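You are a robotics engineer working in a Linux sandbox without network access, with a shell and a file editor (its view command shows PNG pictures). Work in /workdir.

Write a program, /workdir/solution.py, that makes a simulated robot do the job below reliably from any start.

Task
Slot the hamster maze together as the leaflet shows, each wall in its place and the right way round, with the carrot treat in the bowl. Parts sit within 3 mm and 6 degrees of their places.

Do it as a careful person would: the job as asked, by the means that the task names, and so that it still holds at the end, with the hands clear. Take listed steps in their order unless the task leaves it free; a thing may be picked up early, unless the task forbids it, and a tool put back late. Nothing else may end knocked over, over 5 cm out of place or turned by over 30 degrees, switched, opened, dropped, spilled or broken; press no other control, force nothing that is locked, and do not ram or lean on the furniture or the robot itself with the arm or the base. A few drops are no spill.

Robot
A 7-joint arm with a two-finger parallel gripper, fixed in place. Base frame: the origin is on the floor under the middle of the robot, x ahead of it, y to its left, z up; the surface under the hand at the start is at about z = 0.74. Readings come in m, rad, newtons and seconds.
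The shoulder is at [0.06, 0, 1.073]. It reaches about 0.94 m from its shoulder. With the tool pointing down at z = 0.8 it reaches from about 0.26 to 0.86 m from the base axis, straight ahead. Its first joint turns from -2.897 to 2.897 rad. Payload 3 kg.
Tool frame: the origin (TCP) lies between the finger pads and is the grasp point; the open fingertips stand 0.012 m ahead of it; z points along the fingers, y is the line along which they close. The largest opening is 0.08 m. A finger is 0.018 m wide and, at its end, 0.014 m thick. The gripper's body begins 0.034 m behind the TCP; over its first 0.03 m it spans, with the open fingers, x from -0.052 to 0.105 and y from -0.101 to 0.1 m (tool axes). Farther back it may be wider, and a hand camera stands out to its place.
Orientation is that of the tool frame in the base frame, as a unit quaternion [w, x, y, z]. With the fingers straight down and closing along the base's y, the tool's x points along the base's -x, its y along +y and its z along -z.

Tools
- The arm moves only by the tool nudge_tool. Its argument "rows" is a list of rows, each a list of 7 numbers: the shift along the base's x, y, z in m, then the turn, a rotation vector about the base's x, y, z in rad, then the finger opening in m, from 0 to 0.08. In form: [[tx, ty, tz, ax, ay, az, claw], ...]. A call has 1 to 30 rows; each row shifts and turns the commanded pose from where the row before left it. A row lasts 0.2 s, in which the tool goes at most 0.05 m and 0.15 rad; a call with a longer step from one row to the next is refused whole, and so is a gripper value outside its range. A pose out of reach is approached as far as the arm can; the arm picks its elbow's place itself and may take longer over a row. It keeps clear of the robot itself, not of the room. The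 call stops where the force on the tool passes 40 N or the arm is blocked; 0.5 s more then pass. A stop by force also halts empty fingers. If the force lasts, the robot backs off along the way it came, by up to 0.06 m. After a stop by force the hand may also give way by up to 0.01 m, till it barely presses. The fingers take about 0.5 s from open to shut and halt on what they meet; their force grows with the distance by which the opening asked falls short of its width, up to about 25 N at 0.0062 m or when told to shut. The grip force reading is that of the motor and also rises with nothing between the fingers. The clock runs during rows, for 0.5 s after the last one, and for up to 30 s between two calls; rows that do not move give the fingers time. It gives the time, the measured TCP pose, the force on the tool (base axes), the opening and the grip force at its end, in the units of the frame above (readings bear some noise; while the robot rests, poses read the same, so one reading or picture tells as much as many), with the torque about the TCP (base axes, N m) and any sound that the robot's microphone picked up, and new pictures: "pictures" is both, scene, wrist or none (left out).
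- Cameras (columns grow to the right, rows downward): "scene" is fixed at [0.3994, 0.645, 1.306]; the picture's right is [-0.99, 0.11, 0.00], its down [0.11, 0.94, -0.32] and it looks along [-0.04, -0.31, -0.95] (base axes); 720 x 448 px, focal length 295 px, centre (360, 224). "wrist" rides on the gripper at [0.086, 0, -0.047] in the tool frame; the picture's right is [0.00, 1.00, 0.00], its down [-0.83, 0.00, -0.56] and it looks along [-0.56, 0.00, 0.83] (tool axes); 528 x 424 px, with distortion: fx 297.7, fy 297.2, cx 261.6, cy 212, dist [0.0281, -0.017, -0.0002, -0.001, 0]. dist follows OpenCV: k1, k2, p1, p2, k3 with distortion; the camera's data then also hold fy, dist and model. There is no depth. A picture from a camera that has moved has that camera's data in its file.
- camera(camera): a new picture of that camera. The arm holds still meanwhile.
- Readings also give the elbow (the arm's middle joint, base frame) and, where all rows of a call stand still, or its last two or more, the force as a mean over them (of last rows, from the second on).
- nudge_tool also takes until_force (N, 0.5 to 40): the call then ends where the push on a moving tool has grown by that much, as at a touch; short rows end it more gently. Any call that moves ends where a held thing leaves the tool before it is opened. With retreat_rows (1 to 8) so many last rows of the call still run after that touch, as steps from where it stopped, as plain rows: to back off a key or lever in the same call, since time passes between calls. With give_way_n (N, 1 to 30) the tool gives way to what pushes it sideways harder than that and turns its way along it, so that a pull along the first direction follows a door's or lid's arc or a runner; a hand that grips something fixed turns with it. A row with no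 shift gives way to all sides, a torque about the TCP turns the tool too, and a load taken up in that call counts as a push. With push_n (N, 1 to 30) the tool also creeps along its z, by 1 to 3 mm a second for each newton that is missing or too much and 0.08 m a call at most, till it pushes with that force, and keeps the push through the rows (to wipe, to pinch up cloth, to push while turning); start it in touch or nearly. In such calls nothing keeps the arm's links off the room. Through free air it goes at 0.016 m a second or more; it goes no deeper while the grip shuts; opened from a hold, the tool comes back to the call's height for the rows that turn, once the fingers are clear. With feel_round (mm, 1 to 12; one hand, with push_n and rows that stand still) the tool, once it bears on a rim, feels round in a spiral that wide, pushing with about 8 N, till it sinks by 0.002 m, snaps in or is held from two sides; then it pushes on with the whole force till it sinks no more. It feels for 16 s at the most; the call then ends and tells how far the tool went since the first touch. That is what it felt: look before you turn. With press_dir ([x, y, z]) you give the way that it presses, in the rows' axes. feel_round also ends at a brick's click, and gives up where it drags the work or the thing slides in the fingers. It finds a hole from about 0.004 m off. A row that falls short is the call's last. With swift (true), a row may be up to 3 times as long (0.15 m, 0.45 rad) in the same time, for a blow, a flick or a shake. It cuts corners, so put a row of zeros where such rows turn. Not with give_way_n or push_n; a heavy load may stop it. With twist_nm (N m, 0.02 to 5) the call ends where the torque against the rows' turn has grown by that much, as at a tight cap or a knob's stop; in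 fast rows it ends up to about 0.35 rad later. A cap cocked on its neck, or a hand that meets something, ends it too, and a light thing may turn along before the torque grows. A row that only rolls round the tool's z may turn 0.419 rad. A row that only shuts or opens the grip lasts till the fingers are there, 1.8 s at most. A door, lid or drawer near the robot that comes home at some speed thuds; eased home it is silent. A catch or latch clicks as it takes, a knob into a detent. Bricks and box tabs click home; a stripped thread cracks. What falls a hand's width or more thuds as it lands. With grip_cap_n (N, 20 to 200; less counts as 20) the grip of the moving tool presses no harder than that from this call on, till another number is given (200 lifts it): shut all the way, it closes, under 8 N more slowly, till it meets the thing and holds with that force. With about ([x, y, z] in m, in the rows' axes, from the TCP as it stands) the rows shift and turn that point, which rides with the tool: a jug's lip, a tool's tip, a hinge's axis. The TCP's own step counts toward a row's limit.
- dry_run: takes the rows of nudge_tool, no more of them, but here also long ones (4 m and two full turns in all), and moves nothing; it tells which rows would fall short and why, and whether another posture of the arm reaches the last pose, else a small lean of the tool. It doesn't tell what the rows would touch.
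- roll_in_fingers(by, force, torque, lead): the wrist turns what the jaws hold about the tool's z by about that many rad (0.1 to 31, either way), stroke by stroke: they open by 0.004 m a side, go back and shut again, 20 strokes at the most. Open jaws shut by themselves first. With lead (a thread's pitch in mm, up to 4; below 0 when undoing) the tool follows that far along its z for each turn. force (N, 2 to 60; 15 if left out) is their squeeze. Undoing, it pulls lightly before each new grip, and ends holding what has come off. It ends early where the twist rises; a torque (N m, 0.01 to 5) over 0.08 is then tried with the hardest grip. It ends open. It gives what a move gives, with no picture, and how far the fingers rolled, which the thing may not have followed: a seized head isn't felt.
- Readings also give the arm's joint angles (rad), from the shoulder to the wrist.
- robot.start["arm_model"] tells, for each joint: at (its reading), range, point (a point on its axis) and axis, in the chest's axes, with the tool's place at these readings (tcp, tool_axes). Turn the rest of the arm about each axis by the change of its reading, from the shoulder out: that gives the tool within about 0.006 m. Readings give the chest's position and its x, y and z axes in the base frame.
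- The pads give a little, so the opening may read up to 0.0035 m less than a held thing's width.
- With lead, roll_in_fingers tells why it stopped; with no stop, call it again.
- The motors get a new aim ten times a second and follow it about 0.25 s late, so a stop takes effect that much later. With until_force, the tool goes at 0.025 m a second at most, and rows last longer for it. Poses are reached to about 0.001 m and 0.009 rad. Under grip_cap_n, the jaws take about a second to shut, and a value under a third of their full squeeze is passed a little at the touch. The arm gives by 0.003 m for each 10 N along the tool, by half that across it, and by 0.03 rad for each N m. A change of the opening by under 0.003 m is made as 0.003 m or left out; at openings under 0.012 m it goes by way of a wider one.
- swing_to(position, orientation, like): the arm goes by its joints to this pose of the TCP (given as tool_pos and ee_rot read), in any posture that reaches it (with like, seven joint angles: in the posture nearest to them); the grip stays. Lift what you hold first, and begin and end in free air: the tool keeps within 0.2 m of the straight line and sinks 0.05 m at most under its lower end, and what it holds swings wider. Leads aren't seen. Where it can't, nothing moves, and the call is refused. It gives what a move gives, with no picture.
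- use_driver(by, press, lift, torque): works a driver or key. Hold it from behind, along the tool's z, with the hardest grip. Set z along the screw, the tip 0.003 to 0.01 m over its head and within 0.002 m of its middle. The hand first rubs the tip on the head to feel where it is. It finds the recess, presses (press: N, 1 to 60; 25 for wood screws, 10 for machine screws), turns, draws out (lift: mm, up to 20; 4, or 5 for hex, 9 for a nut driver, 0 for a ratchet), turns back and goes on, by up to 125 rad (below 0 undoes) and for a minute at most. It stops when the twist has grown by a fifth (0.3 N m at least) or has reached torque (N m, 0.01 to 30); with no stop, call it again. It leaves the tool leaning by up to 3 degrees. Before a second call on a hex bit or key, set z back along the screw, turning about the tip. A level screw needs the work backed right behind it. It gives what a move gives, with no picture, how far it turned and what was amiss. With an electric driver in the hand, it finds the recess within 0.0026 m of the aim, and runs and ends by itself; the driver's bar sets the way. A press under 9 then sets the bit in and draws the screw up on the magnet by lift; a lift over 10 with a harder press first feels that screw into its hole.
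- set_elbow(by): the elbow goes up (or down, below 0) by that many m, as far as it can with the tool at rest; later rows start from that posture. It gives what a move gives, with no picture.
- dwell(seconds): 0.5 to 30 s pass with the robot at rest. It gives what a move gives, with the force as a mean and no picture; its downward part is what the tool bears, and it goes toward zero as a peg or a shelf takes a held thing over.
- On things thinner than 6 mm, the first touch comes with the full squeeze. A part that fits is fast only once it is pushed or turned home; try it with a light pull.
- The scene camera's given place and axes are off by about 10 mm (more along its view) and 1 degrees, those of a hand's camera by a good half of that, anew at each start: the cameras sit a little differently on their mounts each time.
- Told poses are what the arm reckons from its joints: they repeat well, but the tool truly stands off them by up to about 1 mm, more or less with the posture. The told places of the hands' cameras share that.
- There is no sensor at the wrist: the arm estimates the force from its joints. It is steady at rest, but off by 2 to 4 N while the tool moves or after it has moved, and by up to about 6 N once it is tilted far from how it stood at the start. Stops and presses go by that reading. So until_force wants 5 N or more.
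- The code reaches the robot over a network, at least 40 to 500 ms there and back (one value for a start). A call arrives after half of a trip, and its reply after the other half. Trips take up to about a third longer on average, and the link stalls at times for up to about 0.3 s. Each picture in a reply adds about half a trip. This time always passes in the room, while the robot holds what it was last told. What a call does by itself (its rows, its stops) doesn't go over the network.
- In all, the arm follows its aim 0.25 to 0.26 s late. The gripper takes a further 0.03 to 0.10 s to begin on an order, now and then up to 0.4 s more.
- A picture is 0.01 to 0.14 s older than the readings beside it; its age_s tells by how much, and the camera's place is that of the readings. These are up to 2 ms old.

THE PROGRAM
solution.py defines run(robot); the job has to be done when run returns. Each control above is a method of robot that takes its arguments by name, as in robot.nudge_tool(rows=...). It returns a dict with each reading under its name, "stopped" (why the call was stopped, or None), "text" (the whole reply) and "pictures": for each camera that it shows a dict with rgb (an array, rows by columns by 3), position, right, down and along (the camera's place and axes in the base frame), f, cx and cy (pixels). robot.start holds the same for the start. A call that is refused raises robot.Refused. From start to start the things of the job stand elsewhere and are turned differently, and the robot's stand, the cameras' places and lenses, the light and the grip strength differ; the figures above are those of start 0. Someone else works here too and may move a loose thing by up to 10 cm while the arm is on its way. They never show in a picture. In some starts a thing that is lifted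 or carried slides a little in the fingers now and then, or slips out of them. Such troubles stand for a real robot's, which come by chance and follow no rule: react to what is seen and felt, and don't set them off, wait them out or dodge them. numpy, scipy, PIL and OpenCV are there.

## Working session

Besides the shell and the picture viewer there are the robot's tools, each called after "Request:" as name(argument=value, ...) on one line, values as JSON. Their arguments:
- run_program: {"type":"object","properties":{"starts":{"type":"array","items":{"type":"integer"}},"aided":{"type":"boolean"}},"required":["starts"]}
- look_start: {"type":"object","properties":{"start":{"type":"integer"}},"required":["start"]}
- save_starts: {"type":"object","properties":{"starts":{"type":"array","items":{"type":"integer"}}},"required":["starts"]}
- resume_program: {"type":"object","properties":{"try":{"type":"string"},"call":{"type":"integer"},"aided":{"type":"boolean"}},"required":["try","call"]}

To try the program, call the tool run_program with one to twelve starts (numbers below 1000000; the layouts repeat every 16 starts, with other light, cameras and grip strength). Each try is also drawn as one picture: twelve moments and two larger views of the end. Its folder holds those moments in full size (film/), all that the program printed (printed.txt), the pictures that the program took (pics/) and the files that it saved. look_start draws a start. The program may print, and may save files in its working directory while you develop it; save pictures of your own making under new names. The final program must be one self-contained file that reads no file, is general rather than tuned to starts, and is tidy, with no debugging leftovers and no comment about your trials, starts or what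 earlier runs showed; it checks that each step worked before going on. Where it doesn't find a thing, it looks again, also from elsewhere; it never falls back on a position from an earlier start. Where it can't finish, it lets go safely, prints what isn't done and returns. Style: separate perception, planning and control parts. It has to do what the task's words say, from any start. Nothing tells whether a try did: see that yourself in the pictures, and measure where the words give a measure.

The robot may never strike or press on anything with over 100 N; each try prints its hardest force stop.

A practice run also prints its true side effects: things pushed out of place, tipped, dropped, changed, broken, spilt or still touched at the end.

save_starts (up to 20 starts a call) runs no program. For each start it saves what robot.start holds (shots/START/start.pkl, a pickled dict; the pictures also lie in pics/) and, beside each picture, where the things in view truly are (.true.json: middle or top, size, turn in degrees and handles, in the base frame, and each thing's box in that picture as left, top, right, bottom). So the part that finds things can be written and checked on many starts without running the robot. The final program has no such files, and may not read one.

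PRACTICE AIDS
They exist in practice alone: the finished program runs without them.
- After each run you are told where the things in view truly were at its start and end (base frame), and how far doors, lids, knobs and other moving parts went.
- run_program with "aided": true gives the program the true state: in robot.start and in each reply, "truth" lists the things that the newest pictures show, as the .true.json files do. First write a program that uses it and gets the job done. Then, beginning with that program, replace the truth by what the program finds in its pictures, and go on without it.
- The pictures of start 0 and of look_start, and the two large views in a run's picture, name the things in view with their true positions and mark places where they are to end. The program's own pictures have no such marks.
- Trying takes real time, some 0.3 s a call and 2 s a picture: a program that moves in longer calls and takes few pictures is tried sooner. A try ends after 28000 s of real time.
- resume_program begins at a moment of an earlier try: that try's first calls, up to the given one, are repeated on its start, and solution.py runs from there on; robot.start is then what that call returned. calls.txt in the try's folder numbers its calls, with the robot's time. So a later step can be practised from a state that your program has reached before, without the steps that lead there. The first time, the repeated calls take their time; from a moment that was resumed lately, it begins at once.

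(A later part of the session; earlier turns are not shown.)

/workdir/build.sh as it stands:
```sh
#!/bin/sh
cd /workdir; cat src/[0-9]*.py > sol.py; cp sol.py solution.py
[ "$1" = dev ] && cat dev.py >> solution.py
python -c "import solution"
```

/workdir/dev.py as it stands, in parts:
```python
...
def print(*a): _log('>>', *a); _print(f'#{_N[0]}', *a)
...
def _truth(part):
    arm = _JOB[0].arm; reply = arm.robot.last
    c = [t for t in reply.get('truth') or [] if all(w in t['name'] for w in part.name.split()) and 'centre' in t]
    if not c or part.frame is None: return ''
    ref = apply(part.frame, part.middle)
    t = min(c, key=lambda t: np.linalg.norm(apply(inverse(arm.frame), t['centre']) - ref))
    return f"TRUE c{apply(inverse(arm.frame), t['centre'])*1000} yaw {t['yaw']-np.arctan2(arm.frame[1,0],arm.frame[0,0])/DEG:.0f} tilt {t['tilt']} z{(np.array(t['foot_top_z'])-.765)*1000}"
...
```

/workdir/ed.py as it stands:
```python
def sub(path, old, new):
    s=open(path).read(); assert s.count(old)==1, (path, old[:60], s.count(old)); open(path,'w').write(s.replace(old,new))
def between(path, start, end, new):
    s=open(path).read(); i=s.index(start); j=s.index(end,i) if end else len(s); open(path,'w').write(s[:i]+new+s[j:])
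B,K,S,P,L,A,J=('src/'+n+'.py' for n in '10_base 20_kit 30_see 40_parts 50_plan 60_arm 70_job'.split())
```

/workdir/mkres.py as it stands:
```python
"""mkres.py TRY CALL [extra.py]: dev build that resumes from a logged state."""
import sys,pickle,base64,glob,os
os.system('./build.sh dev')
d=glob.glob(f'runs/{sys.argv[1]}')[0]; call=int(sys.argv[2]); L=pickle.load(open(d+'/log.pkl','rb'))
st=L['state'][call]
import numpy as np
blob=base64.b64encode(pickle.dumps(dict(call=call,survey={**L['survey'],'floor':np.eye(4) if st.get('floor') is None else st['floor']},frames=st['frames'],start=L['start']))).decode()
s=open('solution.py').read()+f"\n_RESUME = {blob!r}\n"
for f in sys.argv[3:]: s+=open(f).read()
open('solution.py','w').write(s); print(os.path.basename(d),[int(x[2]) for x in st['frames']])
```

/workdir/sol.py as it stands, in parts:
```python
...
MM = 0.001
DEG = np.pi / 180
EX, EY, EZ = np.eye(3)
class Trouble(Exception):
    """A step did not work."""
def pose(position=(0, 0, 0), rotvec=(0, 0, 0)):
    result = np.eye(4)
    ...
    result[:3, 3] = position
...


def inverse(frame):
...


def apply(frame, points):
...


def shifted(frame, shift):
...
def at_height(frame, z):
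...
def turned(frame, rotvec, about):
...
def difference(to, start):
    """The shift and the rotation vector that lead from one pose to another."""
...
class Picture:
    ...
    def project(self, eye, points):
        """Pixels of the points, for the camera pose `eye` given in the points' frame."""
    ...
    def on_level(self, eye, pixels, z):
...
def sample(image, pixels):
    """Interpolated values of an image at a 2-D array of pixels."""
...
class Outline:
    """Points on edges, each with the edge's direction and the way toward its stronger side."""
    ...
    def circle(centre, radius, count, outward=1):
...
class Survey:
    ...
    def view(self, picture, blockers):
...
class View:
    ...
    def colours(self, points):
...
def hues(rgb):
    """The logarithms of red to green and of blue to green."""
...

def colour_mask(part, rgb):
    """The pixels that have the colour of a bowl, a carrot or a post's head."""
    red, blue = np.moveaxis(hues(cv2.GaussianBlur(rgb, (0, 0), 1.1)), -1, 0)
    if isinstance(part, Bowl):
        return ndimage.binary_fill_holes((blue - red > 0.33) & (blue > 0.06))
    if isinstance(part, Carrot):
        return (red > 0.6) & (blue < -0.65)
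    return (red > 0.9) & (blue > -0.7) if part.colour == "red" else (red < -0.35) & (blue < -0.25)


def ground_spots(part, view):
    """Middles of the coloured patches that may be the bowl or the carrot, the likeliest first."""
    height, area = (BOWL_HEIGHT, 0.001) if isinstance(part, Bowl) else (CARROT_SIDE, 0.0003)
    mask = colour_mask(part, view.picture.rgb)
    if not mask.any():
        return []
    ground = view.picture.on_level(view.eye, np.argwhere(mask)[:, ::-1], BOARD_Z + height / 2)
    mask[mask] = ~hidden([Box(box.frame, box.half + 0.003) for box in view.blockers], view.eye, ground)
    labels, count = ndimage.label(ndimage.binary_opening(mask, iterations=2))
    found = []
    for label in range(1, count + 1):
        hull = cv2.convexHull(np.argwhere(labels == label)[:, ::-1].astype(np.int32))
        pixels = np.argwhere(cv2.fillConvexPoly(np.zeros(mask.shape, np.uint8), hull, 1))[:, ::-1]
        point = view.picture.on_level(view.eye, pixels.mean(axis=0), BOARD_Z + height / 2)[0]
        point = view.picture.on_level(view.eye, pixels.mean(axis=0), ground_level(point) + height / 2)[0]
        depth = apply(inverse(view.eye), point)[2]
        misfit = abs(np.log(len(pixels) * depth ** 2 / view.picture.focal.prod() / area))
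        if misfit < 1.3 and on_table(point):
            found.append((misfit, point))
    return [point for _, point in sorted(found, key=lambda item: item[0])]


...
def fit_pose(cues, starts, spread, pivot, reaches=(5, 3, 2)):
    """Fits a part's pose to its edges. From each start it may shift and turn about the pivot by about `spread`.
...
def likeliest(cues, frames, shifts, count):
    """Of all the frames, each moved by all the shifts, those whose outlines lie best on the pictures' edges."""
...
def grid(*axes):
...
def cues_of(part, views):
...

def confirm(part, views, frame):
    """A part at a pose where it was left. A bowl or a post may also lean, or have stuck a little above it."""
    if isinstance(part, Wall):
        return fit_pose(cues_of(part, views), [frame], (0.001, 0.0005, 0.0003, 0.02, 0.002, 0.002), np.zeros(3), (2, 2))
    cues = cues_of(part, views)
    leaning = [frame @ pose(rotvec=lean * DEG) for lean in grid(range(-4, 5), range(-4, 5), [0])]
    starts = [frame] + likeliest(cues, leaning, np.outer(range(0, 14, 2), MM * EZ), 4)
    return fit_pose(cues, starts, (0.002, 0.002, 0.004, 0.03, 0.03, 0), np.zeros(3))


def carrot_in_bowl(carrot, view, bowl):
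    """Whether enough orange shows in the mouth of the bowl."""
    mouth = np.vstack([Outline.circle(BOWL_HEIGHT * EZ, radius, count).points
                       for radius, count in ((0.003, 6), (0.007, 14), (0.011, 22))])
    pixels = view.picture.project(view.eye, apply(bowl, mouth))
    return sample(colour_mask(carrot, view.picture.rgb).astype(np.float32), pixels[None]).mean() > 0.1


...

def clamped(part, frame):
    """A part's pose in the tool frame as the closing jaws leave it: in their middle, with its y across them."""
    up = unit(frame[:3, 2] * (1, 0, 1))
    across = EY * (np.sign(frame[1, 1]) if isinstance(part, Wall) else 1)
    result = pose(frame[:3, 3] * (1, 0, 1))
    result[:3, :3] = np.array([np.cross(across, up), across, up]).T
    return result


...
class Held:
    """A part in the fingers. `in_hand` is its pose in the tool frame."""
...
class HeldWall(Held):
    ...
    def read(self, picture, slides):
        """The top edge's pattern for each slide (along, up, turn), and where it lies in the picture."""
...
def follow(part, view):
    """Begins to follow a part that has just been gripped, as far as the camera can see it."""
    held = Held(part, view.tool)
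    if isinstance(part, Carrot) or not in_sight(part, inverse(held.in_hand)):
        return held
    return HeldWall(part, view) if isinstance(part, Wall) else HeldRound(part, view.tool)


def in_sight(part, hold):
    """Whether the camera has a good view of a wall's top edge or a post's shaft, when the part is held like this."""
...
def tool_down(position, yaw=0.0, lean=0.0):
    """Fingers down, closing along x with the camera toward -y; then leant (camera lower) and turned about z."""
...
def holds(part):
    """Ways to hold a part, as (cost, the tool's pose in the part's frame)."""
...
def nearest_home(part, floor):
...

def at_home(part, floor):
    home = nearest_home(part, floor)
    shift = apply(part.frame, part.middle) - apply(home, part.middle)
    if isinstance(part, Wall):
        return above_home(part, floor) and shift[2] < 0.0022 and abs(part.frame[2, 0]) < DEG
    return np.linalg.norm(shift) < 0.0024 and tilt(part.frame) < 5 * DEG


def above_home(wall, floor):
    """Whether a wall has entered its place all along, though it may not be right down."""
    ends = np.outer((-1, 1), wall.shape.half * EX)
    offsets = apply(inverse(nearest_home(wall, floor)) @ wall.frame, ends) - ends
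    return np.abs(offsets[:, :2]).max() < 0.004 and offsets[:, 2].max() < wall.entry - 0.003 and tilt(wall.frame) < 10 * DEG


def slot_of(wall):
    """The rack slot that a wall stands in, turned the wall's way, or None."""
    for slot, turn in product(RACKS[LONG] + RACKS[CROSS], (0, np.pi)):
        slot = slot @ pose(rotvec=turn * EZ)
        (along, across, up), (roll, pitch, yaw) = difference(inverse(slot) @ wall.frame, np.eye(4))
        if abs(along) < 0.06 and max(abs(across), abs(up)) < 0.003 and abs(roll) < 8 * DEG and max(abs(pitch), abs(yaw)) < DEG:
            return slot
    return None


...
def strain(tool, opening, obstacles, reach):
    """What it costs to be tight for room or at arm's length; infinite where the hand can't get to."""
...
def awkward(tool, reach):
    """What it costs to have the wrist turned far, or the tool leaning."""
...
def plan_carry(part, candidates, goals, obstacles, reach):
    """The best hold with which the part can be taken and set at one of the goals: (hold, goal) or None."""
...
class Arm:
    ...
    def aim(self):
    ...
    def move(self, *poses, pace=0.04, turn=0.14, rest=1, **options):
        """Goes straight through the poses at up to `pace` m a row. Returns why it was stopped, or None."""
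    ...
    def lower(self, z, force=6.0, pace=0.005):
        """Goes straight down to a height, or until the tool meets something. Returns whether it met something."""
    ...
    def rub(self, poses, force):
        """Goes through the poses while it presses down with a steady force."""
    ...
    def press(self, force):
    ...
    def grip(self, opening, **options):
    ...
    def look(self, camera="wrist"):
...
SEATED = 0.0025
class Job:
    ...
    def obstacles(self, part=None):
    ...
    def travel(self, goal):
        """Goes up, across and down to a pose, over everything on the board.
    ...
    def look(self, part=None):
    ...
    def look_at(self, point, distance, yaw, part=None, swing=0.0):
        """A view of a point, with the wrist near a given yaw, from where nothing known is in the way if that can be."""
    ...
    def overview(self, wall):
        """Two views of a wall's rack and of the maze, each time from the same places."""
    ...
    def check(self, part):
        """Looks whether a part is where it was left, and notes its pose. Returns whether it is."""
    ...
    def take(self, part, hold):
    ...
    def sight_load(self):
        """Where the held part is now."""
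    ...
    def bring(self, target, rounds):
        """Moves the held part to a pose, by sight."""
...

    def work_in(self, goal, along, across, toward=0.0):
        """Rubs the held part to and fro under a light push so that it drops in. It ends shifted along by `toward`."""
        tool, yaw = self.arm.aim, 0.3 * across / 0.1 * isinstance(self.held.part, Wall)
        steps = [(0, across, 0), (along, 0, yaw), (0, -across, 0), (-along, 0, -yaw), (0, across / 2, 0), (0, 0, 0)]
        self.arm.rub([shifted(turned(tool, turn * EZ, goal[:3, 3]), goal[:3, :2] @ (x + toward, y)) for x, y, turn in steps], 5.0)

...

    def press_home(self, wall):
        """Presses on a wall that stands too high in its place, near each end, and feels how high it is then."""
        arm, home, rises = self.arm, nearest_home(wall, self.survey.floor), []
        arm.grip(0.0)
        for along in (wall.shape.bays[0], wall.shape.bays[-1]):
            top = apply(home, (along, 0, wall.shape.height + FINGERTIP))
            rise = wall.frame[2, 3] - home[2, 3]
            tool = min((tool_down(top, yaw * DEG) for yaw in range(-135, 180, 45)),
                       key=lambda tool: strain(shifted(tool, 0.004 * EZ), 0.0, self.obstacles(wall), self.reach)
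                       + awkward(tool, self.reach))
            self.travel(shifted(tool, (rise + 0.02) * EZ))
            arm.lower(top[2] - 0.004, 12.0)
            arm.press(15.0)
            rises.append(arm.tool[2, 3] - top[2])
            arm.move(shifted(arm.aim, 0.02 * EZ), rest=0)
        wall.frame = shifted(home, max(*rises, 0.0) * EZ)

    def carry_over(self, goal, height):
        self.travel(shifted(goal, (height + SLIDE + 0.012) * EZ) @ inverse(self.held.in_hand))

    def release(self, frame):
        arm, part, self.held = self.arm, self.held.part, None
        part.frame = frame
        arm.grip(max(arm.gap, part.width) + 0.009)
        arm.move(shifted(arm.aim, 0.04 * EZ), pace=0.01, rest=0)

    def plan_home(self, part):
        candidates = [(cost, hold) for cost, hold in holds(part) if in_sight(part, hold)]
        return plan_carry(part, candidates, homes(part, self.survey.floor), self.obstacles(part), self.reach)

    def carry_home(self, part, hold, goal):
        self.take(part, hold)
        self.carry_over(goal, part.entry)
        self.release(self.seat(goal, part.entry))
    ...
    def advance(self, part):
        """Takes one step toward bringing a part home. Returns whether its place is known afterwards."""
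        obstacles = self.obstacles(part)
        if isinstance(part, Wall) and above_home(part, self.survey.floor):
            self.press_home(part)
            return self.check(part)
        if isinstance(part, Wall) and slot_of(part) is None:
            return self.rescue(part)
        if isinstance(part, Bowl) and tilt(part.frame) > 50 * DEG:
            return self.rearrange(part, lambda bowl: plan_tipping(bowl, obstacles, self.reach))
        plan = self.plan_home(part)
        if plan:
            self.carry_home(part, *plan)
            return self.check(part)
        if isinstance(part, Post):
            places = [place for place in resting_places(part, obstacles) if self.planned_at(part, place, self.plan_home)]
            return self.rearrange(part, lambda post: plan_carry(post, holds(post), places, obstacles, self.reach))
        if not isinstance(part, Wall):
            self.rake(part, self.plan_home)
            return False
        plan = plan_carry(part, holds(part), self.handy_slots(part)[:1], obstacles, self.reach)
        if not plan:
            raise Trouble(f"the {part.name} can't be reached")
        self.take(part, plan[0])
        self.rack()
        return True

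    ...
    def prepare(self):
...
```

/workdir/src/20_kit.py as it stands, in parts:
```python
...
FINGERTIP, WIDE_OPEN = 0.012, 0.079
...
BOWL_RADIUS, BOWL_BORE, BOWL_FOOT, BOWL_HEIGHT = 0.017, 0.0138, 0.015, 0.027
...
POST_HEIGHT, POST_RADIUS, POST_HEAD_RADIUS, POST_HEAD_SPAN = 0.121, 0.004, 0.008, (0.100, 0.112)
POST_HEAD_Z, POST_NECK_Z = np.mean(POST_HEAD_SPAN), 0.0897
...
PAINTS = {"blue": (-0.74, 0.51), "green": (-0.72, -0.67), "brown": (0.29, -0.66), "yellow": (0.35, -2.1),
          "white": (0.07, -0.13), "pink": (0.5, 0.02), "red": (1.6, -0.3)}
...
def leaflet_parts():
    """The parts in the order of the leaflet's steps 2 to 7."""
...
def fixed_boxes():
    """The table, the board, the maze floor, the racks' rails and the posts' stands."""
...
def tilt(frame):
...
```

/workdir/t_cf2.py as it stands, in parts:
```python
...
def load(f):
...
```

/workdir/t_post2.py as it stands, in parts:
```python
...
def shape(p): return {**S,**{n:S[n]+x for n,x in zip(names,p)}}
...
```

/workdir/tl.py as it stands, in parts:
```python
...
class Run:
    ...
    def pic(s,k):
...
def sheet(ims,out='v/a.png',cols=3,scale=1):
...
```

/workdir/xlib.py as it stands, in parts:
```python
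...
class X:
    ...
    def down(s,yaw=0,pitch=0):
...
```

```bash
cd /workdir && cat > t_car.py <<'EOF'
from t_cf2 import *
for f in sorted(glob.glob('runs/021_start*')+glob.glob('runs/013_start*')):
    txt=open(f+'/log.txt').read(); R=load(f); out=[]
    mouth=np.vstack([Outline.circle(BOWL_HEIGHT*EZ,r,c).points for r,c in ((.003,6),(.007,14),(.011,22))])
    def score(k):
        v=R.view(k); rgb=v.colours(apply(pose((.09,-.049,-.012)),mouth)); h=hues(rgb)
        wood=np.median(v.colours(apply(pose((.09,-.049,0)),Outline.circle(0*EZ,.026,30).points)),axis=0)
        return np.mean((h[:,0]>hues(wood)[0]+.2)&(h[:,1]<-.3)&(rgb[:,0]>.3*wood[0]))
    m=re.search(r'confirm pic(\d+) bowl',txt); n=re.search(r'in bowl pic(\d+)',txt)
    if not(m and n): continue
    k=int(m.group(1)); b=int(n.group(1))
    q=re.search(r'== carrot.*?found pic(\d+) c\[(.*?)\]',txt,re.S); j=int(q.group(1)); c=np.array(q.group(2).split(),float)/1000
    hs=[np.median(hues(R.view(jj).colours(c+np.array([[0,0,.0075],[.003,0,.0075],[-.003,0,.0075],[0,.003,.0075],[0,-.003,.0075]]))),axis=0) for jj in (j-2,j-1,j)]
    v=R.view(0); wood=hues(np.median(v.colours(grid(np.linspace(-.1,.1,9),(-.05,.01,.07),[0])),axis=0))
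    print(f[5:17],'empty %.2f %.2f full %.2f'%(score(k-1),score(k),score(b)),'carrot',*hs,'wood',wood)
EOF
python t_car.py
```

```text
013_start0 empty 0.00 0.00 full 0.38 carrot [ 0.74 -1.14] [ 0.75 -1.13] [ 0.76 -1.15] wood [ 0.24 -0.42]
013_start13 empty 0.00 0.00 full 0.40 carrot [ 0.6  -1.03] [ 0.48 -0.63] [ 0.54 -0.73] wood [ 0.12 -0.32]
013_start17 empty 0.00 0.00 full 0.36 carrot [ 0.74 -1.29] [ 0.73 -1.22] [ 0.73 -1.17] wood [ 0.2  -0.46]
013_start19 empty 0.00 0.00 full 0.38 carrot [ 0.75 -1.39] [ 0.7  -0.89] [ 0.72 -1.04] wood [ 0.17 -0.4 ]
013_start20 empty 0.00 0.00 full 0.40 carrot [ 0.68 -1.27] [ 0.68 -1.07] [ 0.65 -1.03] wood [ 0.15 -0.43]
013_start22 empty 0.00 0.00 full 0.36 carrot [ 0.37 -0.45] [ 0.43 -0.54] [ 0.51 -0.73] wood [ 0.07 -0.27]
013_start24 empty 0.00 0.00 full 0.43 carrot [ 0.65 -0.98] [ 0.65 -0.92] [ 0.69 -1.15] wood [ 0.18 -0.45]
013_start26 empty 0.00 0.00 full 0.36 carrot [ 0.61 -0.7 ] [ 0.64 -0.81] [ 0.68 -0.96] wood [ 0.18 -0.38]
013_start28 empty 0.00 0.00 full 0.48 carrot [ 0.79 -1.07] [ 0.82 -1.1 ] [ 0.84 -1.23] wood [ 0.31 -0.51]
013_start5 empty 0.00 0.00 full 0.43 carrot [ 0.38 -0.49] [ 0.39 -0.52] [ 0.5  -0.67] wood [ 0.1  -0.34]
013_start7 empty 0.00 0.00 full 0.43 carrot [ 0.74 -1.1 ] [ 0.71 -0.97] [ 0.73 -1.06] wood [ 0.2  -0.41]
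021_start100 empty 0.00 0.00 full 0.43 carrot [ 0.61 -0.91] [ 0.58 -0.72] [ 0.57 -0.74] wood [ 0.14 -0.36]
021_start101 empty 0.00 0.00 full 0.43 carrot [ 0.64 -0.73] [ 0.65 -0.69] [ 0.73 -1.04] wood [ 0.21 -0.43]
021_start102 empty 0.00 0.00 full 0.45 carrot [ 0.57 -0.68] [ 0.61 -0.76] [ 0.66 -0.97] wood [ 0.17 -0.38]
021_start103 empty 0.00 0.00 full 0.38 carrot [ 0.6  -0.78] [ 0.56 -0.65] [ 0.61 -0.77] wood [ 0.12 -0.32]
021_start104 empty 0.00 0.00 full 0.40 carrot [ 0.56 -0.59] [ 0.55 -0.57] [ 0.67 -0.95] wood [ 0.17 -0.32]
021_start105 empty 0.00 0.00 full 0.40 carrot [ 0.79 -1.34] [ 0.73 -0.88] [ 0.74 -0.93] wood [ 0.18 -0.35]
021_start106 empty 0.00 0.00 full 0.36 carrot [ 0.61 -0.72] [ 0.63 -0.75] [ 0.68 -1.01] wood [ 0.19 -0.42]
021_start107 empty 0.00 0.00 full 0.40 carrot [ 0.59 -1.1 ] [ 0.51 -0.68] [ 0.56 -0.81] wood [ 0.12 -0.31]
021_start108 empty 0.00 0.00 full 0.43 carrot [ 0.58 -0.59] [ 0.6  -0.65] [ 0.66 -0.84] wood [ 0.17 -0.33]
021_start109 empty 0.00 0.00 full 0.40 carrot [ 0.63 -1.24] [ 0.54 -0.7 ] [ 0.59 -0.9 ] wood [ 0.12 -0.35]
021_start110 empty 0.00 0.00 full 0.38 carrot [ 0.58 -0.88] [ 0.51 -0.58] [ 0.59 -0.84] wood [ 0.1  -0.29]
021_start111 empty 0.00 0.00 full 0.36 carrot [ 0.72 -1.29] [ 0.71 -1.29] [ 0.72 -1.21] wood [ 0.2  -0.45]
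```

```bash
cd /workdir && python - <<'EOF'
from ed import *
between(P,'def colour_mask','def ground_spots','''def colour_mask(part, rgb):
    """The pixels that have the colour of a bowl, a carrot or a post's head."""
    rgb = cv2.GaussianBlur(rgb, (0, 0), 1.1)
    red, blue = np.moveaxis(hues(rgb), -1, 0)
    if isinstance(part, Bowl):
        return ndimage.binary_fill_holes((blue - red > 0.33) & (blue > 0.06))
    if isinstance(part, Carrot):
        wood = np.median(rgb[(red > 0) & (red < 0.4) & (np.abs(blue + 0.45) < 0.25)], axis=0)
        glossy = (red > hues(wood)[0] + 0.22) & (blue < -0.7 * red) & (blue > -1.6) & (rgb[..., 0] > 0.6 * wood[0])
        return glossy | (red > 0.6) & (blue < -0.65)
    return (red > 0.9) & (blue > -0.7) if part.colour == "red" else (red < -0.35) & (blue < -0.25)


''')
between(P,'def confirm','def carrot_in_bowl','''def confirm(part, views, frame):
    """A part at a pose where it was left. A post may also lean, and a bowl may have stuck a little above it."""
    cues = cues_of(part, views)
    if isinstance(part, Wall):
        return fit_pose(cues, [frame], (0.001, 0.0005, 0.0003, 0.02, 0.002, 0.002), np.zeros(3), (2, 2))
    step, rises, play = (0.5, [0], 0.0005) if isinstance(part, Post) else (1, range(0, 14, 2), 0.003)
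    leaning = [frame @ pose(rotvec=lean * step * DEG) for lean in grid(*[np.arange(-4 / step, 4.1 / step)] * 2, [0])]
    starts = [frame] + likeliest(cues, leaning, np.outer(rises, MM * EZ), 4)
    return fit_pose(cues, starts, (play, play, play, 0.03, 0.03, 0), np.zeros(3))


''')
sub(P,'''    """Begins to follow a part that has just been gripped, as far as the camera can see it."""
    held = Held(part, view.tool)
    if isinstance(part, Carrot) or not in_sight(part, inverse(held.in_hand)):
''','''    """Begins to follow a part that has just been gripped, as far as the camera can see it.

    A post that is gripped by its neck needs no following, as its head keeps it from sliding.
    """
    held = Held(part, view.tool)
    by_neck = isinstance(part, Post) and view.picture.gap < POST_RADIUS + POST_HEAD_RADIUS
    if by_neck or isinstance(part, Carrot) or not in_sight(part, inverse(held.in_hand)):
''')
between(L,'def at_home','def slot_of','''def at_home(part, floor):
    home = nearest_home(part, floor)
    shift = apply(part.frame, part.middle) - apply(home, part.middle)
    if isinstance(part, Wall):
        return above_home(part, floor) and shift[2] < 0.0022 and abs(part.frame[2, 0]) < DEG
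    return np.linalg.norm(shift) < 0.002 and tilt(part.frame) < 5 * DEG


def above_home(part, floor):
    """Whether a wall or a post has entered its place, though it may lean or not be right down."""
    feet = np.outer((-1, 1), part.shape.half * EX) if isinstance(part, Wall) else np.zeros((1, 3))
    offsets = apply(inverse(nearest_home(part, floor)) @ part.frame, feet) - feet
    return np.abs(offsets[:, :2]).max() < 0.004 and offsets[:, 2].max() < part.entry - 0.001 and tilt(part.frame) < 10 * DEG


''')
between(J,'    def work_in','    def press_home','''    def work_in(self, goal, along, across):
        """Rubs the held part to and fro under a light push so that it drops in."""
        tool, yaw = self.arm.aim, 0.3 * across / 0.1 * isinstance(self.held.part, Wall)
        steps = [(0, across, 0), (along, 0, yaw), (0, -across, 0), (-along, 0, -yaw), (0, across / 2, 0), (0, 0, 0)]
        self.arm.rub([shifted(turned(tool, turn * EZ, goal[:3, 3]), goal[:3, :2] @ (x, y)) for x, y, turn in steps], 5.0)

    def rises(self, goal):
        """How far each lower corner of the held part is above its place."""
        part = self.held.part
        if isinstance(part, Wall):
            return apply(inverse(goal) @ self.sight_load(), np.outer((-1, 1), part.shape.half * EX))[:, 2]
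        return np.full(2, (self.arm.tool @ self.held.in_hand)[2, 3] - goal[2, 3])

    def sink(self, goal, entry):
        """Pushes the held part down into its place for as long as it makes headway. Returns its corners' rises."""
        arm, part = self.arm, self.held.part
        force, rises = 9.0 if isinstance(part, Wall) else 6.0, np.full(2, np.inf)
        for tries_left in (3, 2, 1, 0):
            seated = (goal @ inverse(self.held.in_hand))[2, 3]
            if arm.aim[2, 3] < seated + 0.025 or not arm.lower(seated + 0.008, force):
                arm.lower(seated - 0.005, force, pace=0.002)
            before, rises = rises, self.rises(goal)
            caught_on_end = entry < 0.02 and np.ptp(rises) > 0.004
            stuck = rises.sum() > before.sum() - 0.002 and not caught_on_end
            if rises.max() < SEATED or isinstance(part, Post) or stuck or not tries_left:
                break
            if caught_on_end:
                arm.move(shifted(arm.aim, apply(goal, (0.0012 * np.sign(rises[0] - rises[1]), 0, 0.004)) - goal[:3, 3]), rest=2)
            elif rises.max() < min(entry - 0.004, 0.025):
                self.work_in(goal, 0.0005, 0.0005)
            else:
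                self.work_in(goal, 0.0012, 0.0015)
        return rises

    def seat(self, goal, entry):
        """Sets the held part, from above, into a place that it enters by `entry`. Returns the pose it has got to.

        A wall that sticks deep in the other walls' slits is left there, as drawing it out would lift them too.
        """
        arm, part = self.arm, self.held.part
        hover = shifted(goal, (entry + 0.004) * EZ)
        for offset in np.array([(0, 0, 0), (0, 0, 0), (0, 0.7, 0), (0, -0.7, 0), (1, 0, 0), (-1, 0, 0)]) * MM:
            self.bring(hover @ pose(offset), 3)
            if isinstance(part, Carrot):
                arm.lower((goal @ inverse(self.held.in_hand))[2, 3])
                return goal
            rises = self.sink(goal, entry)
            if rises.max() < (SEATED if isinstance(part, Wall) else entry / 2):
                return goal
            if rises.max() < entry / 3 or rises.min() < SEATED and rises.max() < min(entry, 0.012) - 0.0015:
                return part.frame
            arm.move(shifted(arm.aim, (entry + 0.008 - rises.min()) * EZ), pace=0.01, rest=2)
        raise Trouble(f"the {part.name} does not go into its place")

''')
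between(J,'    def press_home','    def carry_over','''    def press_home(self, wall):
        """Presses on a wall that stands too high in its place, at its higher end first, and feels how high it is then."""
        arm, home, rises = self.arm, nearest_home(wall, self.survey.floor), []
        arm.opening = 0.0
        spots = [(wall.shape.bays[k], 0, wall.shape.height + FINGERTIP) for k in (0, -1)]
        for spot in sorted(spots, key=lambda spot: -apply(wall.frame, spot)[2]):
            top = apply(home, spot)
            tool = min((tool_down(top, yaw * DEG) for yaw in range(-135, 180, 45)),
                       key=lambda tool: strain(shifted(tool, 0.004 * EZ), 0.0, self.obstacles(wall), self.reach)
                       + awkward(tool, self.reach))
            self.travel(at_height(tool, apply(wall.frame, spot)[2] + 0.02))
            arm.lower(top[2] - 0.004, 12.0)
            arm.press(15.0)
            rises.append(arm.tool[2, 3] - top[2])
            arm.move(shifted(arm.aim, 0.02 * EZ), rest=0)
        wall.frame = shifted(home, max(*rises, 0.0) * EZ)

    def straighten(self, post):
        """Sets a post that leans in its hole upright, by shutting the fingers on its head."""
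        arm, home = self.arm, nearest_home(post, self.survey.floor)
        yaw = np.arctan2(post.frame[1, 2], post.frame[0, 2])
        tool = min((tool_down(apply(home, POST_HEAD_Z * EZ), yaw + turn) for turn in (0, np.pi)),
                   key=lambda tool: awkward(tool, self.reach))
        arm.opening = post.width + 0.024
        self.travel(shifted(tool, 0.04 * EZ))
        miss = difference(arm.aim, self.look().tool)[0]
        arm.move(shifted(tool, miss), pace=0.01, until_force=6)
        arm.grip(0.0)
        arm.grip(post.width + 0.009)
        arm.move(shifted(arm.aim, 0.04 * EZ), pace=0.01, rest=0)
        post.frame = home

''')
sub(J,'''        if isinstance(part, Wall) and above_home(part, self.survey.floor):
            self.press_home(part)
            return self.check(part)
''','''        if isinstance(part, (Wall, Post)) and above_home(part, self.survey.floor):
            (self.press_home if isinstance(part, Wall) else self.straighten)(part)
            return self.check(part)
''')
EOF
./build.sh; cat > t_car2.py <<'EOF'
from t_cf2 import *
for f in sorted(glob.glob('runs/021_start*')+glob.glob('runs/013_start*')):
    txt=open(f+'/log.txt').read(); R=load(f)
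    m=re.search(r'confirm pic(\d+) bowl',txt); n=re.search(r'in bowl pic(\d+)',txt)
    if not(m and n): continue
    k=int(m.group(1)); b=int(n.group(1)); C=leaflet_parts()[1]; H=leaflet_parts()[0].home
    q=re.search(r'== carrot.*?found pic(\d+) c\[(.*?)\]',txt,re.S); j=int(q.group(1)); c=np.array(q.group(2).split(),float)/1000
    sp=ground_spots(C,R.view(j-2,1))
    print(f[5:17],carrot_in_bowl(C,R.view(k),H),carrot_in_bowl(C,R.view(b),H),[round(np.linalg.norm(s-c)*1000) for s in sp],end=' | ')
EOF
python t_car2.py
```

```text
013_start0 False True [2] | 013_start13 False True [0] | 013_start17 False True [0] | 013_start19 False True [0] | 013_start20 False True [3] | 013_start22 False True [6] | 013_start24 False True [1] | 013_start26 False True [1] | 013_start28 False True [2] | 013_start5 False True [3] | 013_start7 False True [1] | 021_start100 False True [1] | 021_start101 False True [1] | 021_start102 False True [1] | 021_start103 False True [1] | 021_start104 False True [1] | 021_start105 False True [1] | 021_start106 False True [1] | 021_start107 False True [0] | 021_start108 False True [1] | 021_start109 False True [1] | 021_start110 False True [1] | 021_start111 False True [1] | 
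```

```bash
cd /workdir && grep -h "slipped out" runs/013_start0/printed.txt runs/013_start22/printed.txt; grep -h " in slot" runs/021_start1*/log.txt | awk '{print $4}' | sort -n | awk '{a[NR]=$1} END{print a[1],a[3],a[10],a[int(NR/2)],a[NR]}'
python - <<'EOF'
from ed import *
sub(P,'''def clamped(part, frame):''','''def new_paint(wall, view, before):
    """For each pixel, how much it looks like the wall's paint and unlike the same place in an earlier view (0 to 1)."""
    pixels = grid(*map(np.arange, view.picture.size[::-1]))[:, ::-1]
    there = before.picture.project(before.eye, view.picture.on_level(view.eye, pixels, 0.02))
    now = cv2.GaussianBlur(view.picture.rgb, (0, 0), 1.5)
    then = sample(cv2.GaussianBlur(before.picture.rgb, (0, 0), 1.5), there.reshape(*now.shape[:2], 2))
    change = np.log(now + 10) - np.log(np.maximum(then, 0) + 10)
    change -= np.median(change, axis=(0, 1))
    change = np.linalg.norm(change - 0.7 * change.mean(axis=2, keepdims=True), axis=2)
    paint = np.array(PAINTS[wall.colour])
    misfit = np.linalg.norm(hues(now) - paint, axis=2) / (0.22 + 0.35 * np.linalg.norm(paint))
    return np.float32(np.tanh((change / 0.13) ** 2) * np.exp(-0.5 * misfit ** 4))


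def depth_map(view):
    """For each pixel, how far off the nearest known thing is."""
    rays = view.picture.rays(view.eye, grid(*map(np.arange, view.picture.size[::-1]))[:, ::-1])
    depths = [box.entered(view.eye[:3, 3], view.eye[:3, 3] + rays) for box in view.blockers + fixed_boxes()]
    return np.minimum(np.min(depths, axis=0), 9).reshape(view.picture.size[::-1])


def search_wall(wall, views, before):
    """The rough pose of a wall that has come to a new place since two earlier views. Returns it and how well it fits."""
    shape, random = wall.shape, np.random.default_rng(0)
    points = grid(np.arange(-0.005, 0.3, 0.012), [0], np.linspace(-0.006, shape.height + 0.006, 8))
    points = points[points[:, 0] < shape.half + 0.012]
    points[:, 0] = np.linspace(-shape.half - 0.006, shape.half + 0.006, len(points) // 8).repeat(8)
    return points


def clamped(part, frame):''') if False else None
EOF
cat > dev_wall.py <<'EOF'

def _wall_build(self):
    self.prepare()
    for (x, y, z, rx, rz), part in zip(DROPS, [p for p in self.parts if p not in self.done and isinstance(p, Wall)]):
        frame = pose((x * MM, y * MM, z * MM), rz * DEG * EZ) @ part.frame @ pose(rotvec=rx * DEG * EX) @ inverse(pose(part.frame[:3, 3])) if False else \
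            pose((x * MM, y * MM, z * MM), (rz * DEG + np.arctan2(part.frame[1, 0], part.frame[0, 0])) * EZ) @ pose(rotvec=rx * DEG * EX)
        self.before = self.overview(part); b = len(_LOG)
        plan = plan_carry(part, [(c, h) for c, h in holds(part) if in_sight(part, h)], [frame], self.obstacles(part), self.reach)
        if not plan: print('no plan for drop', part.name); continue
        try:
            self.take(part, plan[0]); self.travel(plan[1] @ inverse(self.held.in_hand))
            self.arm.opening = 0.03; self.arm.move(rest=3)
        except Trouble as t: print('drop:', t)
        self.held = None; part.frame = frame
        self.arm.move(at_height(self.arm.aim, max(self.arm.aim[2, 3], .22)))
        print(f'DROP {part.name} call {_N[0]} before {b-2}')
        AFTER(self, part)
def _just_look(self, part):
    frame, part.frame = part.frame, None
    self.overview(part); part.frame = frame
    t = min([t for t in self.arm.robot.last['truth'] if all(w in t['name'] for w in part.name.split())], key=lambda t: np.linalg.norm(apply(inverse(self.arm.frame), t['centre']) - frame[:3, 3]))
    c = apply(inverse(self.arm.frame), t['centre']); print(_truth(part)); part.frame = None
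    for yaw, swing in ((30, -22), (30, 22)): self.look_at(c, 0.27, yaw * DEG, part, swing * DEG)
    print('pics', len(_LOG) - 4)
AFTER = _just_look
Job.build = _wall_build
EOF
cat > d2.py <<'EOF'
DROPS=[(-290,-20,95,0,2),(-120,20,90,3,5),(-260,75,80,2,-3),(-20,-20,90,-2,0),(205,10,75,0,3),(150,20,85,2,4),(250,16,70,-2,0),(300,16,70,3,5),(60,10,90,0,10)]
EOF
python mkres.py 013_start13 72 dev_wall.py d2.py
```

```text
#30 bowl: it slipped out of the fingers
#29 bowl: it slipped out of the fingers
0.15 0.20 0.25 0.66 0.79
013_start13 [1, 1, 0, 0, 0, 0, 0, 0, 0, 0, 0, 0, 0]
```

Request:
resume_program(try="013_start13", call=72, aided=true)

```text
start 13: the program ran to its end; ended at 420 s after 182 calls; force stops 0; side effects: none; picture: runs/022_start13/film.png
truly, at the start (base frame, m): green long wall middle [0.625, 0.226, 0.79], turned -90.0 degrees; yellow long wall middle [0.725, 0.226, 0.79], turned -90.0 degrees; blue long wall middle [0.575, 0.226, 0.79], turned -90.0 degrees; brown long wall middle [0.675, 0.226, 0.79], turned -90.0 degrees; brown cross wall middle [0.63, -0.307, 0.784], turned -90.0 degrees; red cross wall middle [0.63, -0.397, 0.784], turned -90.0 degrees; white cross wall middle [0.63, -0.262, 0.784], turned -90.0 degrees; pink cross wall middle [0.63, -0.352, 0.784], turned -90.0 degrees; brown cross wall middle [0.63, -0.442, 0.784], turned -90.0 degrees; green marker post middle [0.505, 0.283, 0.809], turned -90.0 degrees; red marker post middle [0.505, 0.223, 0.809], turned -90.0 degrees; treat bowl middle [0.482, 0.169, 0.762], turned -143.0 degrees; carrot treat middle [0.418, -0.195, 0.747], turned 121.0 degrees
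truly, at the end (base frame, m): green long wall middle [0.633, 0.193, 0.771], turned -93.0 degrees; yellow long wall middle [0.612, -0.047, 0.772], turned -86.0 degrees; blue long wall middle [0.547, 0.222, 0.763], turned -95.0 degrees; brown long wall middle [0.632, 0.031, 0.767], turned -105.0 degrees; brown cross wall middle [0.594, -0.298, 0.771], turned -93.0 degrees; red cross wall middle [0.593, -0.246, 0.768], turned -93.0 degrees; white cross wall middle [0.579, -0.247, 0.765], turned 87.0 degrees; pink cross wall middle [0.587, -0.348, 0.784], turned -93.0 degrees; brown cross wall middle [0.593, -0.302, 0.769], turned -93.0 degrees; red marker post middle [0.493, 0.234, 0.809], turned -93.0 degrees; treat bowl middle [0.531, -0.159, 0.766], turned -117.0 degrees; carrot treat middle [0.531, -0.159, 0.765], turned -3.0 degrees; blue t-shirt middle [0.932, -0.537, 0.775], its own corners (two of the hem, then the upper outer ends) [[0.855, -0.544, 0.745], [0.927, -0.535, 0.745], [0.983, -0.638, 0.745], [0.878, -0.462, 0.745]], the middle of its top edge [1.018, -0.561, 0.749], 20% lying open; maze floor middle [0.586, -0.071, 0.757], turned -93.0 degrees; laundry basket middle [0.93, -0.55, 0.78], turned -90.0 degrees; hamster maze work board middle [0.573, -0.051, 0.752], turned -93.0 degrees
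#84 DROP blue long wall call 84 before 0
#88 TRUE c[-290.1  -51.3   -1.8] yaw -1 tilt 107 z[-16.  13.]
#92 pics 3
#105 DROP brown long wall call 105 before 7
#109 TRUE c[-104.9   40.4    1.3] yaw -12 tilt 90 z[0. 4.]
#113 pics 10
#126 DROP green long wall call 126 before 14
#130 TRUE c[-267.9   33.6    2.3] yaw -5 tilt 90 z[-2.  9.]
#135 pics 17
#148 DROP yellow long wall call 148 before 21
#152 TRUE c[-25.9  24.3   6.3] yaw 7 tilt 90 z[ 2. 13.]
#156 pics 24
#168 DROP white cross wall call 168 before 28
#172 TRUE c[176.    2.   -0.7] yaw 180 tilt 114 z[-16.  16.]
#176 pics 31
#188 DROP red cross wall call 188 before 35
#192 TRUE c[173.   16.    2.3] yaw -0 tilt 67 z[-13.  19.]
#196 pics 38
#208 DROP brown cross wall call 208 before 42
#212 TRUE c[242.   10.9  17.3] yaw -1 tilt 14 z[-16.  53.]
#216 pics 45
#228 DROP brown cross wall call 228 before 49
#234 TRUE c[225.  -21.    3.3] yaw -3 tilt 66 z[-13.  21.]
#238 pics 52
#244 drop: the fingers met something at the pink cross wall
#245 DROP pink cross wall call 245 before 56
#250 TRUE c[271.  -27.1  18.3] yaw -3 tilt 2 z[-16.  54.]
#254 pics 58
#254 Not in place: blue long wall, brown long wall, green long wall, yellow long wall, white cross wall, red cross wall, brown cross wall, brown cross wall, pink cross wall, red post, green post.
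calls [] pics 62 real 338
```

```bash
cd /workdir && awk '/#208 /{f=1} f' runs/022_start13/log.txt | cut -c1-165 | sed -n 1,32p; python -c "
from tl import *
R=Run('022_start13')
sheet([R.pic(k+j).rgb for j in (0,2) for k in (3,10,17,31,38,45)],cols=6,scale=.5)
"
```

```text
   #208 nudge t341 at[249.3   4.2 218.3] off[ 1.  -5.9 -1.7] [ 0.2 -0.1 -0.8] F[ 0.9  1.2 -2.3] gap 30.0 q3 0.52 
>> DROP brown cross wall call 208 before 42
   #209 nudge t344 at[217.1 -73.9 299.3] off[ 0.9 -5.9 -1.3] [-0.  -0.  -0.5] F[ 1.3  1.8 -0.8] gap 30.0 q3 0.58 
   #211 nudge t347 at[ 42.8  32.5 306.6] off[ 1.2 -5.6 -2. ] [ 0.3 -0.2 -0.6] F[ 2.1  0.1 -0.6] gap 30.0 q3 0.66 
 overview pics 45 46
>> TRUE c[242.   10.9  17.3] yaw -1 tilt 14 z[-16.  53.]
   #213 nudge t350 at[238.2 -75.5 194.5] off[ 1.3 -6.2 -1.2] [-0.   0.2 -0.6] F[0.5 1.7 0.2] gap 30.0 q3 0.70 
   #215 nudge t354 at[315.2 -30.3 194.5] off[ 1.  -5.5 -1.3] [-0.2  0.  -0.4] F[2.8 1.  1.2] gap 30.0 q3 0.50 
>> pics 45
   #217 nudge t357 at[217.5 -73.7 298.7] off[ 1.3 -5.7 -1.9] [-0.   0.2 -0.4] F[ 0.9 -0.1  1.4] gap 30.0 q3 0.55 
   #219 nudge t360 at[ 42.9  32.2 307.3] off[ 1.3 -5.9 -1.3] [ 0.3 -0.3 -0.6] F[ 3.8 -0.1  0. ] gap 30.0 q3 0.64 
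 overview pics 49 50
 take c[230.   15.9  19. ] yaw 90.0 roll 0.0 pitch -0.0 hold [ 0.  0. 50.] lean -0 TRUE c[229.   14.9  18.3] yaw -0 tilt 2 z[-16.  54.]
   #221 nudge t364 at[231.6  10.   74. ] off[ 1.6 -5.9 -2. ] [-0.2 -0.1 -0.5] F[ 1.2 -0.1  2.7] gap 24.0 q3 0.56 
   #222 nudge t366 at[231.2   9.7  32. ] off[ 1.2 -6.1 -2. ] [-0.2 -0.1 -0.5] F[1.8 3.  1.5] gap 24.0 q3 0.51 
   #223 nudge t372 at[233.8   9.8  32.7] off[ 3.8 -6.  -1.3] [-0.1 -0.5 -0.3] F[6.7 1.7 0.8] gap 10.3 q3 0.50 
   #225 nudge t373 at[233.2   9.6  42.9] off[ 3.2 -6.2 -6.1] [-1.  -0.3 -0.4] F[ 6.7  6.  -9. ] gap 10.0 q3 0.51 
   #226 nudge t376 at[301.1   6.2 124.1] off[-2.  -3.6  5.3] [ 0.8  1.7 -0.2] F[-6.3  0.3 15.8] gap 12.4 q3 0.61 
   #227 nudge t378 at[299.3   6.7 125. ] off[-3.8 -3.1  6.2] [0.8 2.9 0.5] F[ 1.9 -0.   1.2] gap 30.1 q3 0.62  out of reach, approached as far as the arm can: row 1 
   #228 nudge t379 at[304.6   4.  212.2] off[ 5.3 -2.7 -7.8] [-0. -0. -0.] F[ 2.7 -0.8 -0.2] gap 30.1 q3 0.66 
>> DROP brown cross wall call 228 before 49
   #229 nudge t382 at[221.2 -70.8 292.6] off[ 5.  -2.8 -8. ] [ 0.1 -0.1  0.2] F[ 3.   0.4 -0.6] gap 30.1 q3 0.80 
   #230 set_e t382 at[221.3 -70.8 292.5] off[ 5.1 -2.8 -8.1] [ 0.1 -0.1  0.2] F[ 3.1  0.4 -0.6] gap 30.1 q3 0.80  out of reach, approached as far as the arm can: row
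   #232 nudge t385 at[ 47.   34.4 300.5] off[ 5.4 -3.7 -8.1] [ 0.2  0.3 -0.3] F[ 3.  -0.3  0.7] gap 30.1 q3 0.77 
   #233 set_e t386 at[ 46.6  34.9 300.8] off[ 5.  -3.2 -7.8] [ 0.2  0.3 -0.3] F[1.8 2.5 1.4] gap 30.1 q3 0.59  out of reach, approached as far as the arm can: row 1
 floor moved [-3.5  8.4  0. ] [ 0.   0.  -3.1]
 overview pics 52 53
>> TRUE c[225.  -21.    3.3] yaw -3 tilt 66 z[-13.  21.]
   #235 nudge t390 at[185.4 -91.2 173.6] off[ 5.  -3.1 -8.1] [ 0.2  0.2 -0. ] F[0.9 1.6 1.5] gap 30.1 q3 0.44 
   #237 nudge t393 at[310.7 -19.5 173.9] off[ 5.4 -3.6 -7.9] [ 0.1  0.1 -0.2] F[ 3.1 -0.6 -0.6] gap 30.1 q3 0.46 
>> pics 52
   #239 nudge t395 at[221.6 -71.4 292.4] off[ 5.4 -3.4 -8.2] [ 0.2  0.3 -0.2] F[ 1.9 -0.2 -0.1] gap 30.1 q3 0.51 
```

View /workdir/v/a.png

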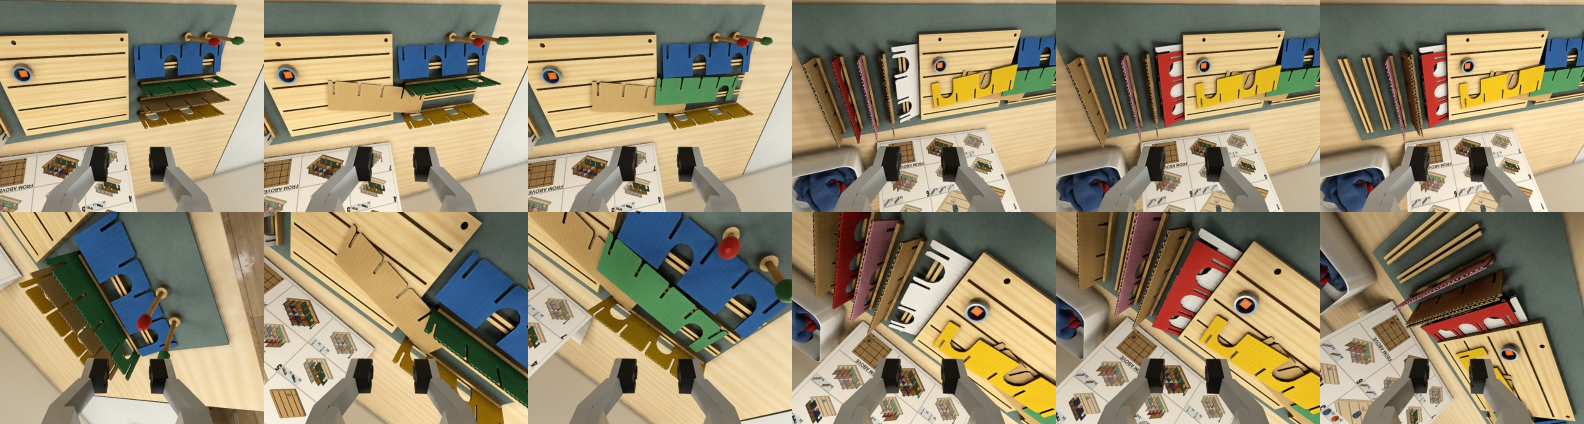

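```bash
cd /workdir && python - <<'EOF'
import re,glob
for f in ['runs/022_start13']+sorted(glob.glob('runs/021_start*')):
    L=[l for l in open(f+'/log.txt') if l.startswith('   #')]; prev=0; run=0
    offs=[max(abs(float(x)) for x in re.search(r'off\[(.*?)\]',l).group(1).split()) for l in L]
    for i in range(len(L)-5):
        if min(offs[i:i+5])>1.8 and (i==0 or offs[i-1]<=1.8):
            print(f); print(*[l[:190] for l in L[i-1:i+3]],sep='')
EOF
grep -n "" runs/022_start13/calls.txt | sed -n 1,3p | cut -c1-200
```

```text
runs/022_start13
   #112 nudge t186 at[-23.7  43.7 179.5] off[ 0.9 -1.8 -0.3] [-0.2 -0.2 -0.4] F[1.9 0.2 1.1] gap 30.0 q3 0.29 
   #114 nudge t188 at[-63.8 -70.  300.4] off[ 0.  -2.  -0.2] [-0.1 -0.3 -0.4] F[1.8 0.6 0.8] gap 30.0 q3 0.29 
   #116 nudge t191 at[-237.9   35.9  308.4] off[ 0.6 -2.2 -0.2] [ 0.3 -0.4 -0.1] F[ 1.4  1.4 -0.4] gap 30.0 q3 0.48 
   #118 nudge t196 at[-303.1    8.9   87.8] off[-0.2 -2.1 -0.2] [ 0.   0.3 -0.6] F[ 3.  -0.   1.1] gap 24.0 q3 0.72 

runs/022_start13
   #121 nudge t201 at[-302.8   10.    46.2] off[ 0.1 -1.   0.2] [ 0.3  0.3 -0.1] F[2.9 3.2 1.4] gap 4.0 q3 0.44 
   #123 nudge t202 at[-303.1    8.4   61.1] off[-0.2 -2.6  0.1] [ 0.3 -0.  -0.6] F[ 1.2  1.1 -1.1] gap 4.0 q3 0.46 
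   #124 nudge t204 at[-259.8   70.4  142.1] off[ 0.2 -2.5 -0. ] [ 0.2 -0.1 -0.4] F[ 0.7 -0.1  0.2] gap 4.0 q3 0.48 
   #125 nudge t206 at[-259.8   70.4  142. ] off[ 0.2 -2.5 -0.1] [ 0.3 -0.  -0.4] F[ 0.8 -0.   0.3] gap 30.0 q3 0.48 

runs/021_start100
   #240 nudge t404 at[180.9 -33.1  56. ] off[0.4 0.1 0. ] [ 0.1  0.1 -0.1] F[-1.2 -1.3 10. ] gap 4.0 q3 0.61 
   #242 nudge t406 at[180.7 -33.5  59. ] off[-0.1 -0.4 -5. ] [-0.  -0.   0.1] F[ 0.4  1.4 -0.1] gap 4.0 q3 0.61 
   #244 nudge t407 at[185.5 -33.6  61.5] off[-0.5 -0.9 -4. ] [-0.2  0.   0. ] F[-0.1  0.2 -0.1] gap 4.0 q3 0.61 
   #246 nudge t408 at[185.1 -32.6  60.3] off[-1.  -0.2 -4.5] [-0.2 -0.3 -0.3] F[-0.6  1.1  0.3] gap 4.0 q3 0.60 

runs/021_start101
   #77 nudge t148 at[-262.3  -40.4   61. ] off[ 0.5 -1.4 -0. ] [ 0.3 -0.1  0. ] F[-0.2 -1.6 -0.1] gap 4.1 q3 0.53 
   #78 nudge t152 at[41.6 39.1 89.8] off[ 1.3 -1.9 -0.7] [ 0.3 -0.1  0. ] F[-1.2 -1.3  0.1] gap 4.1 q3 0.45 
   #80 nudge t156 at[40.4 40.9 65.6] off[ 0.9 -1.9 -0.8] [-0.2  0.1 -0.2] F[-1.4 -1.8  0. ] gap 4.1 q3 0.43 
   #82 nudge t158 at[40.4 40.8 65.7] off[ 0.5 -2.  -0.9] [ 0.3 -0.   0.2] F[-1.1 -1.7  0.6] gap 4.1 q3 0.43 

runs/021_start106
   #132 nudge t200 at[  0.3 -78.9  66.3] off[ 0.3 -0.5  0.2] [0.1 0.  0.1] F[ 0.2 -0.1 -0.7] gap 4.1 q3 0.22 
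   #133 nudge t202 at[ -0.  -79.1  61.4] off[-0.1 -0.7 16.3] [-0.1 -0.4  0.1] F[ 0.1 -0.2 -0.2] gap 4.1 q3 0.21 TOUCH
   #135 nudge t204 at[ -0.1 -78.5  58.4] off[ 1.4  0.6 -3. ] [0.1 1.2 0.2] F[1.6 0.4 2.8] gap 4.1 q3 0.23 
   #136 nudge t206 at[  1.5 -78.5  54.8] off[1.6 0.  9.6] [ 0.  0. -0.] F[ 0.3 -0.4 -0. ] gap 4.1 q3 0.22 TOUCH

1:1 4.3 s nudge_tool
2:2 4.4 s camera
3:3 7.1 s nudge_tool
```

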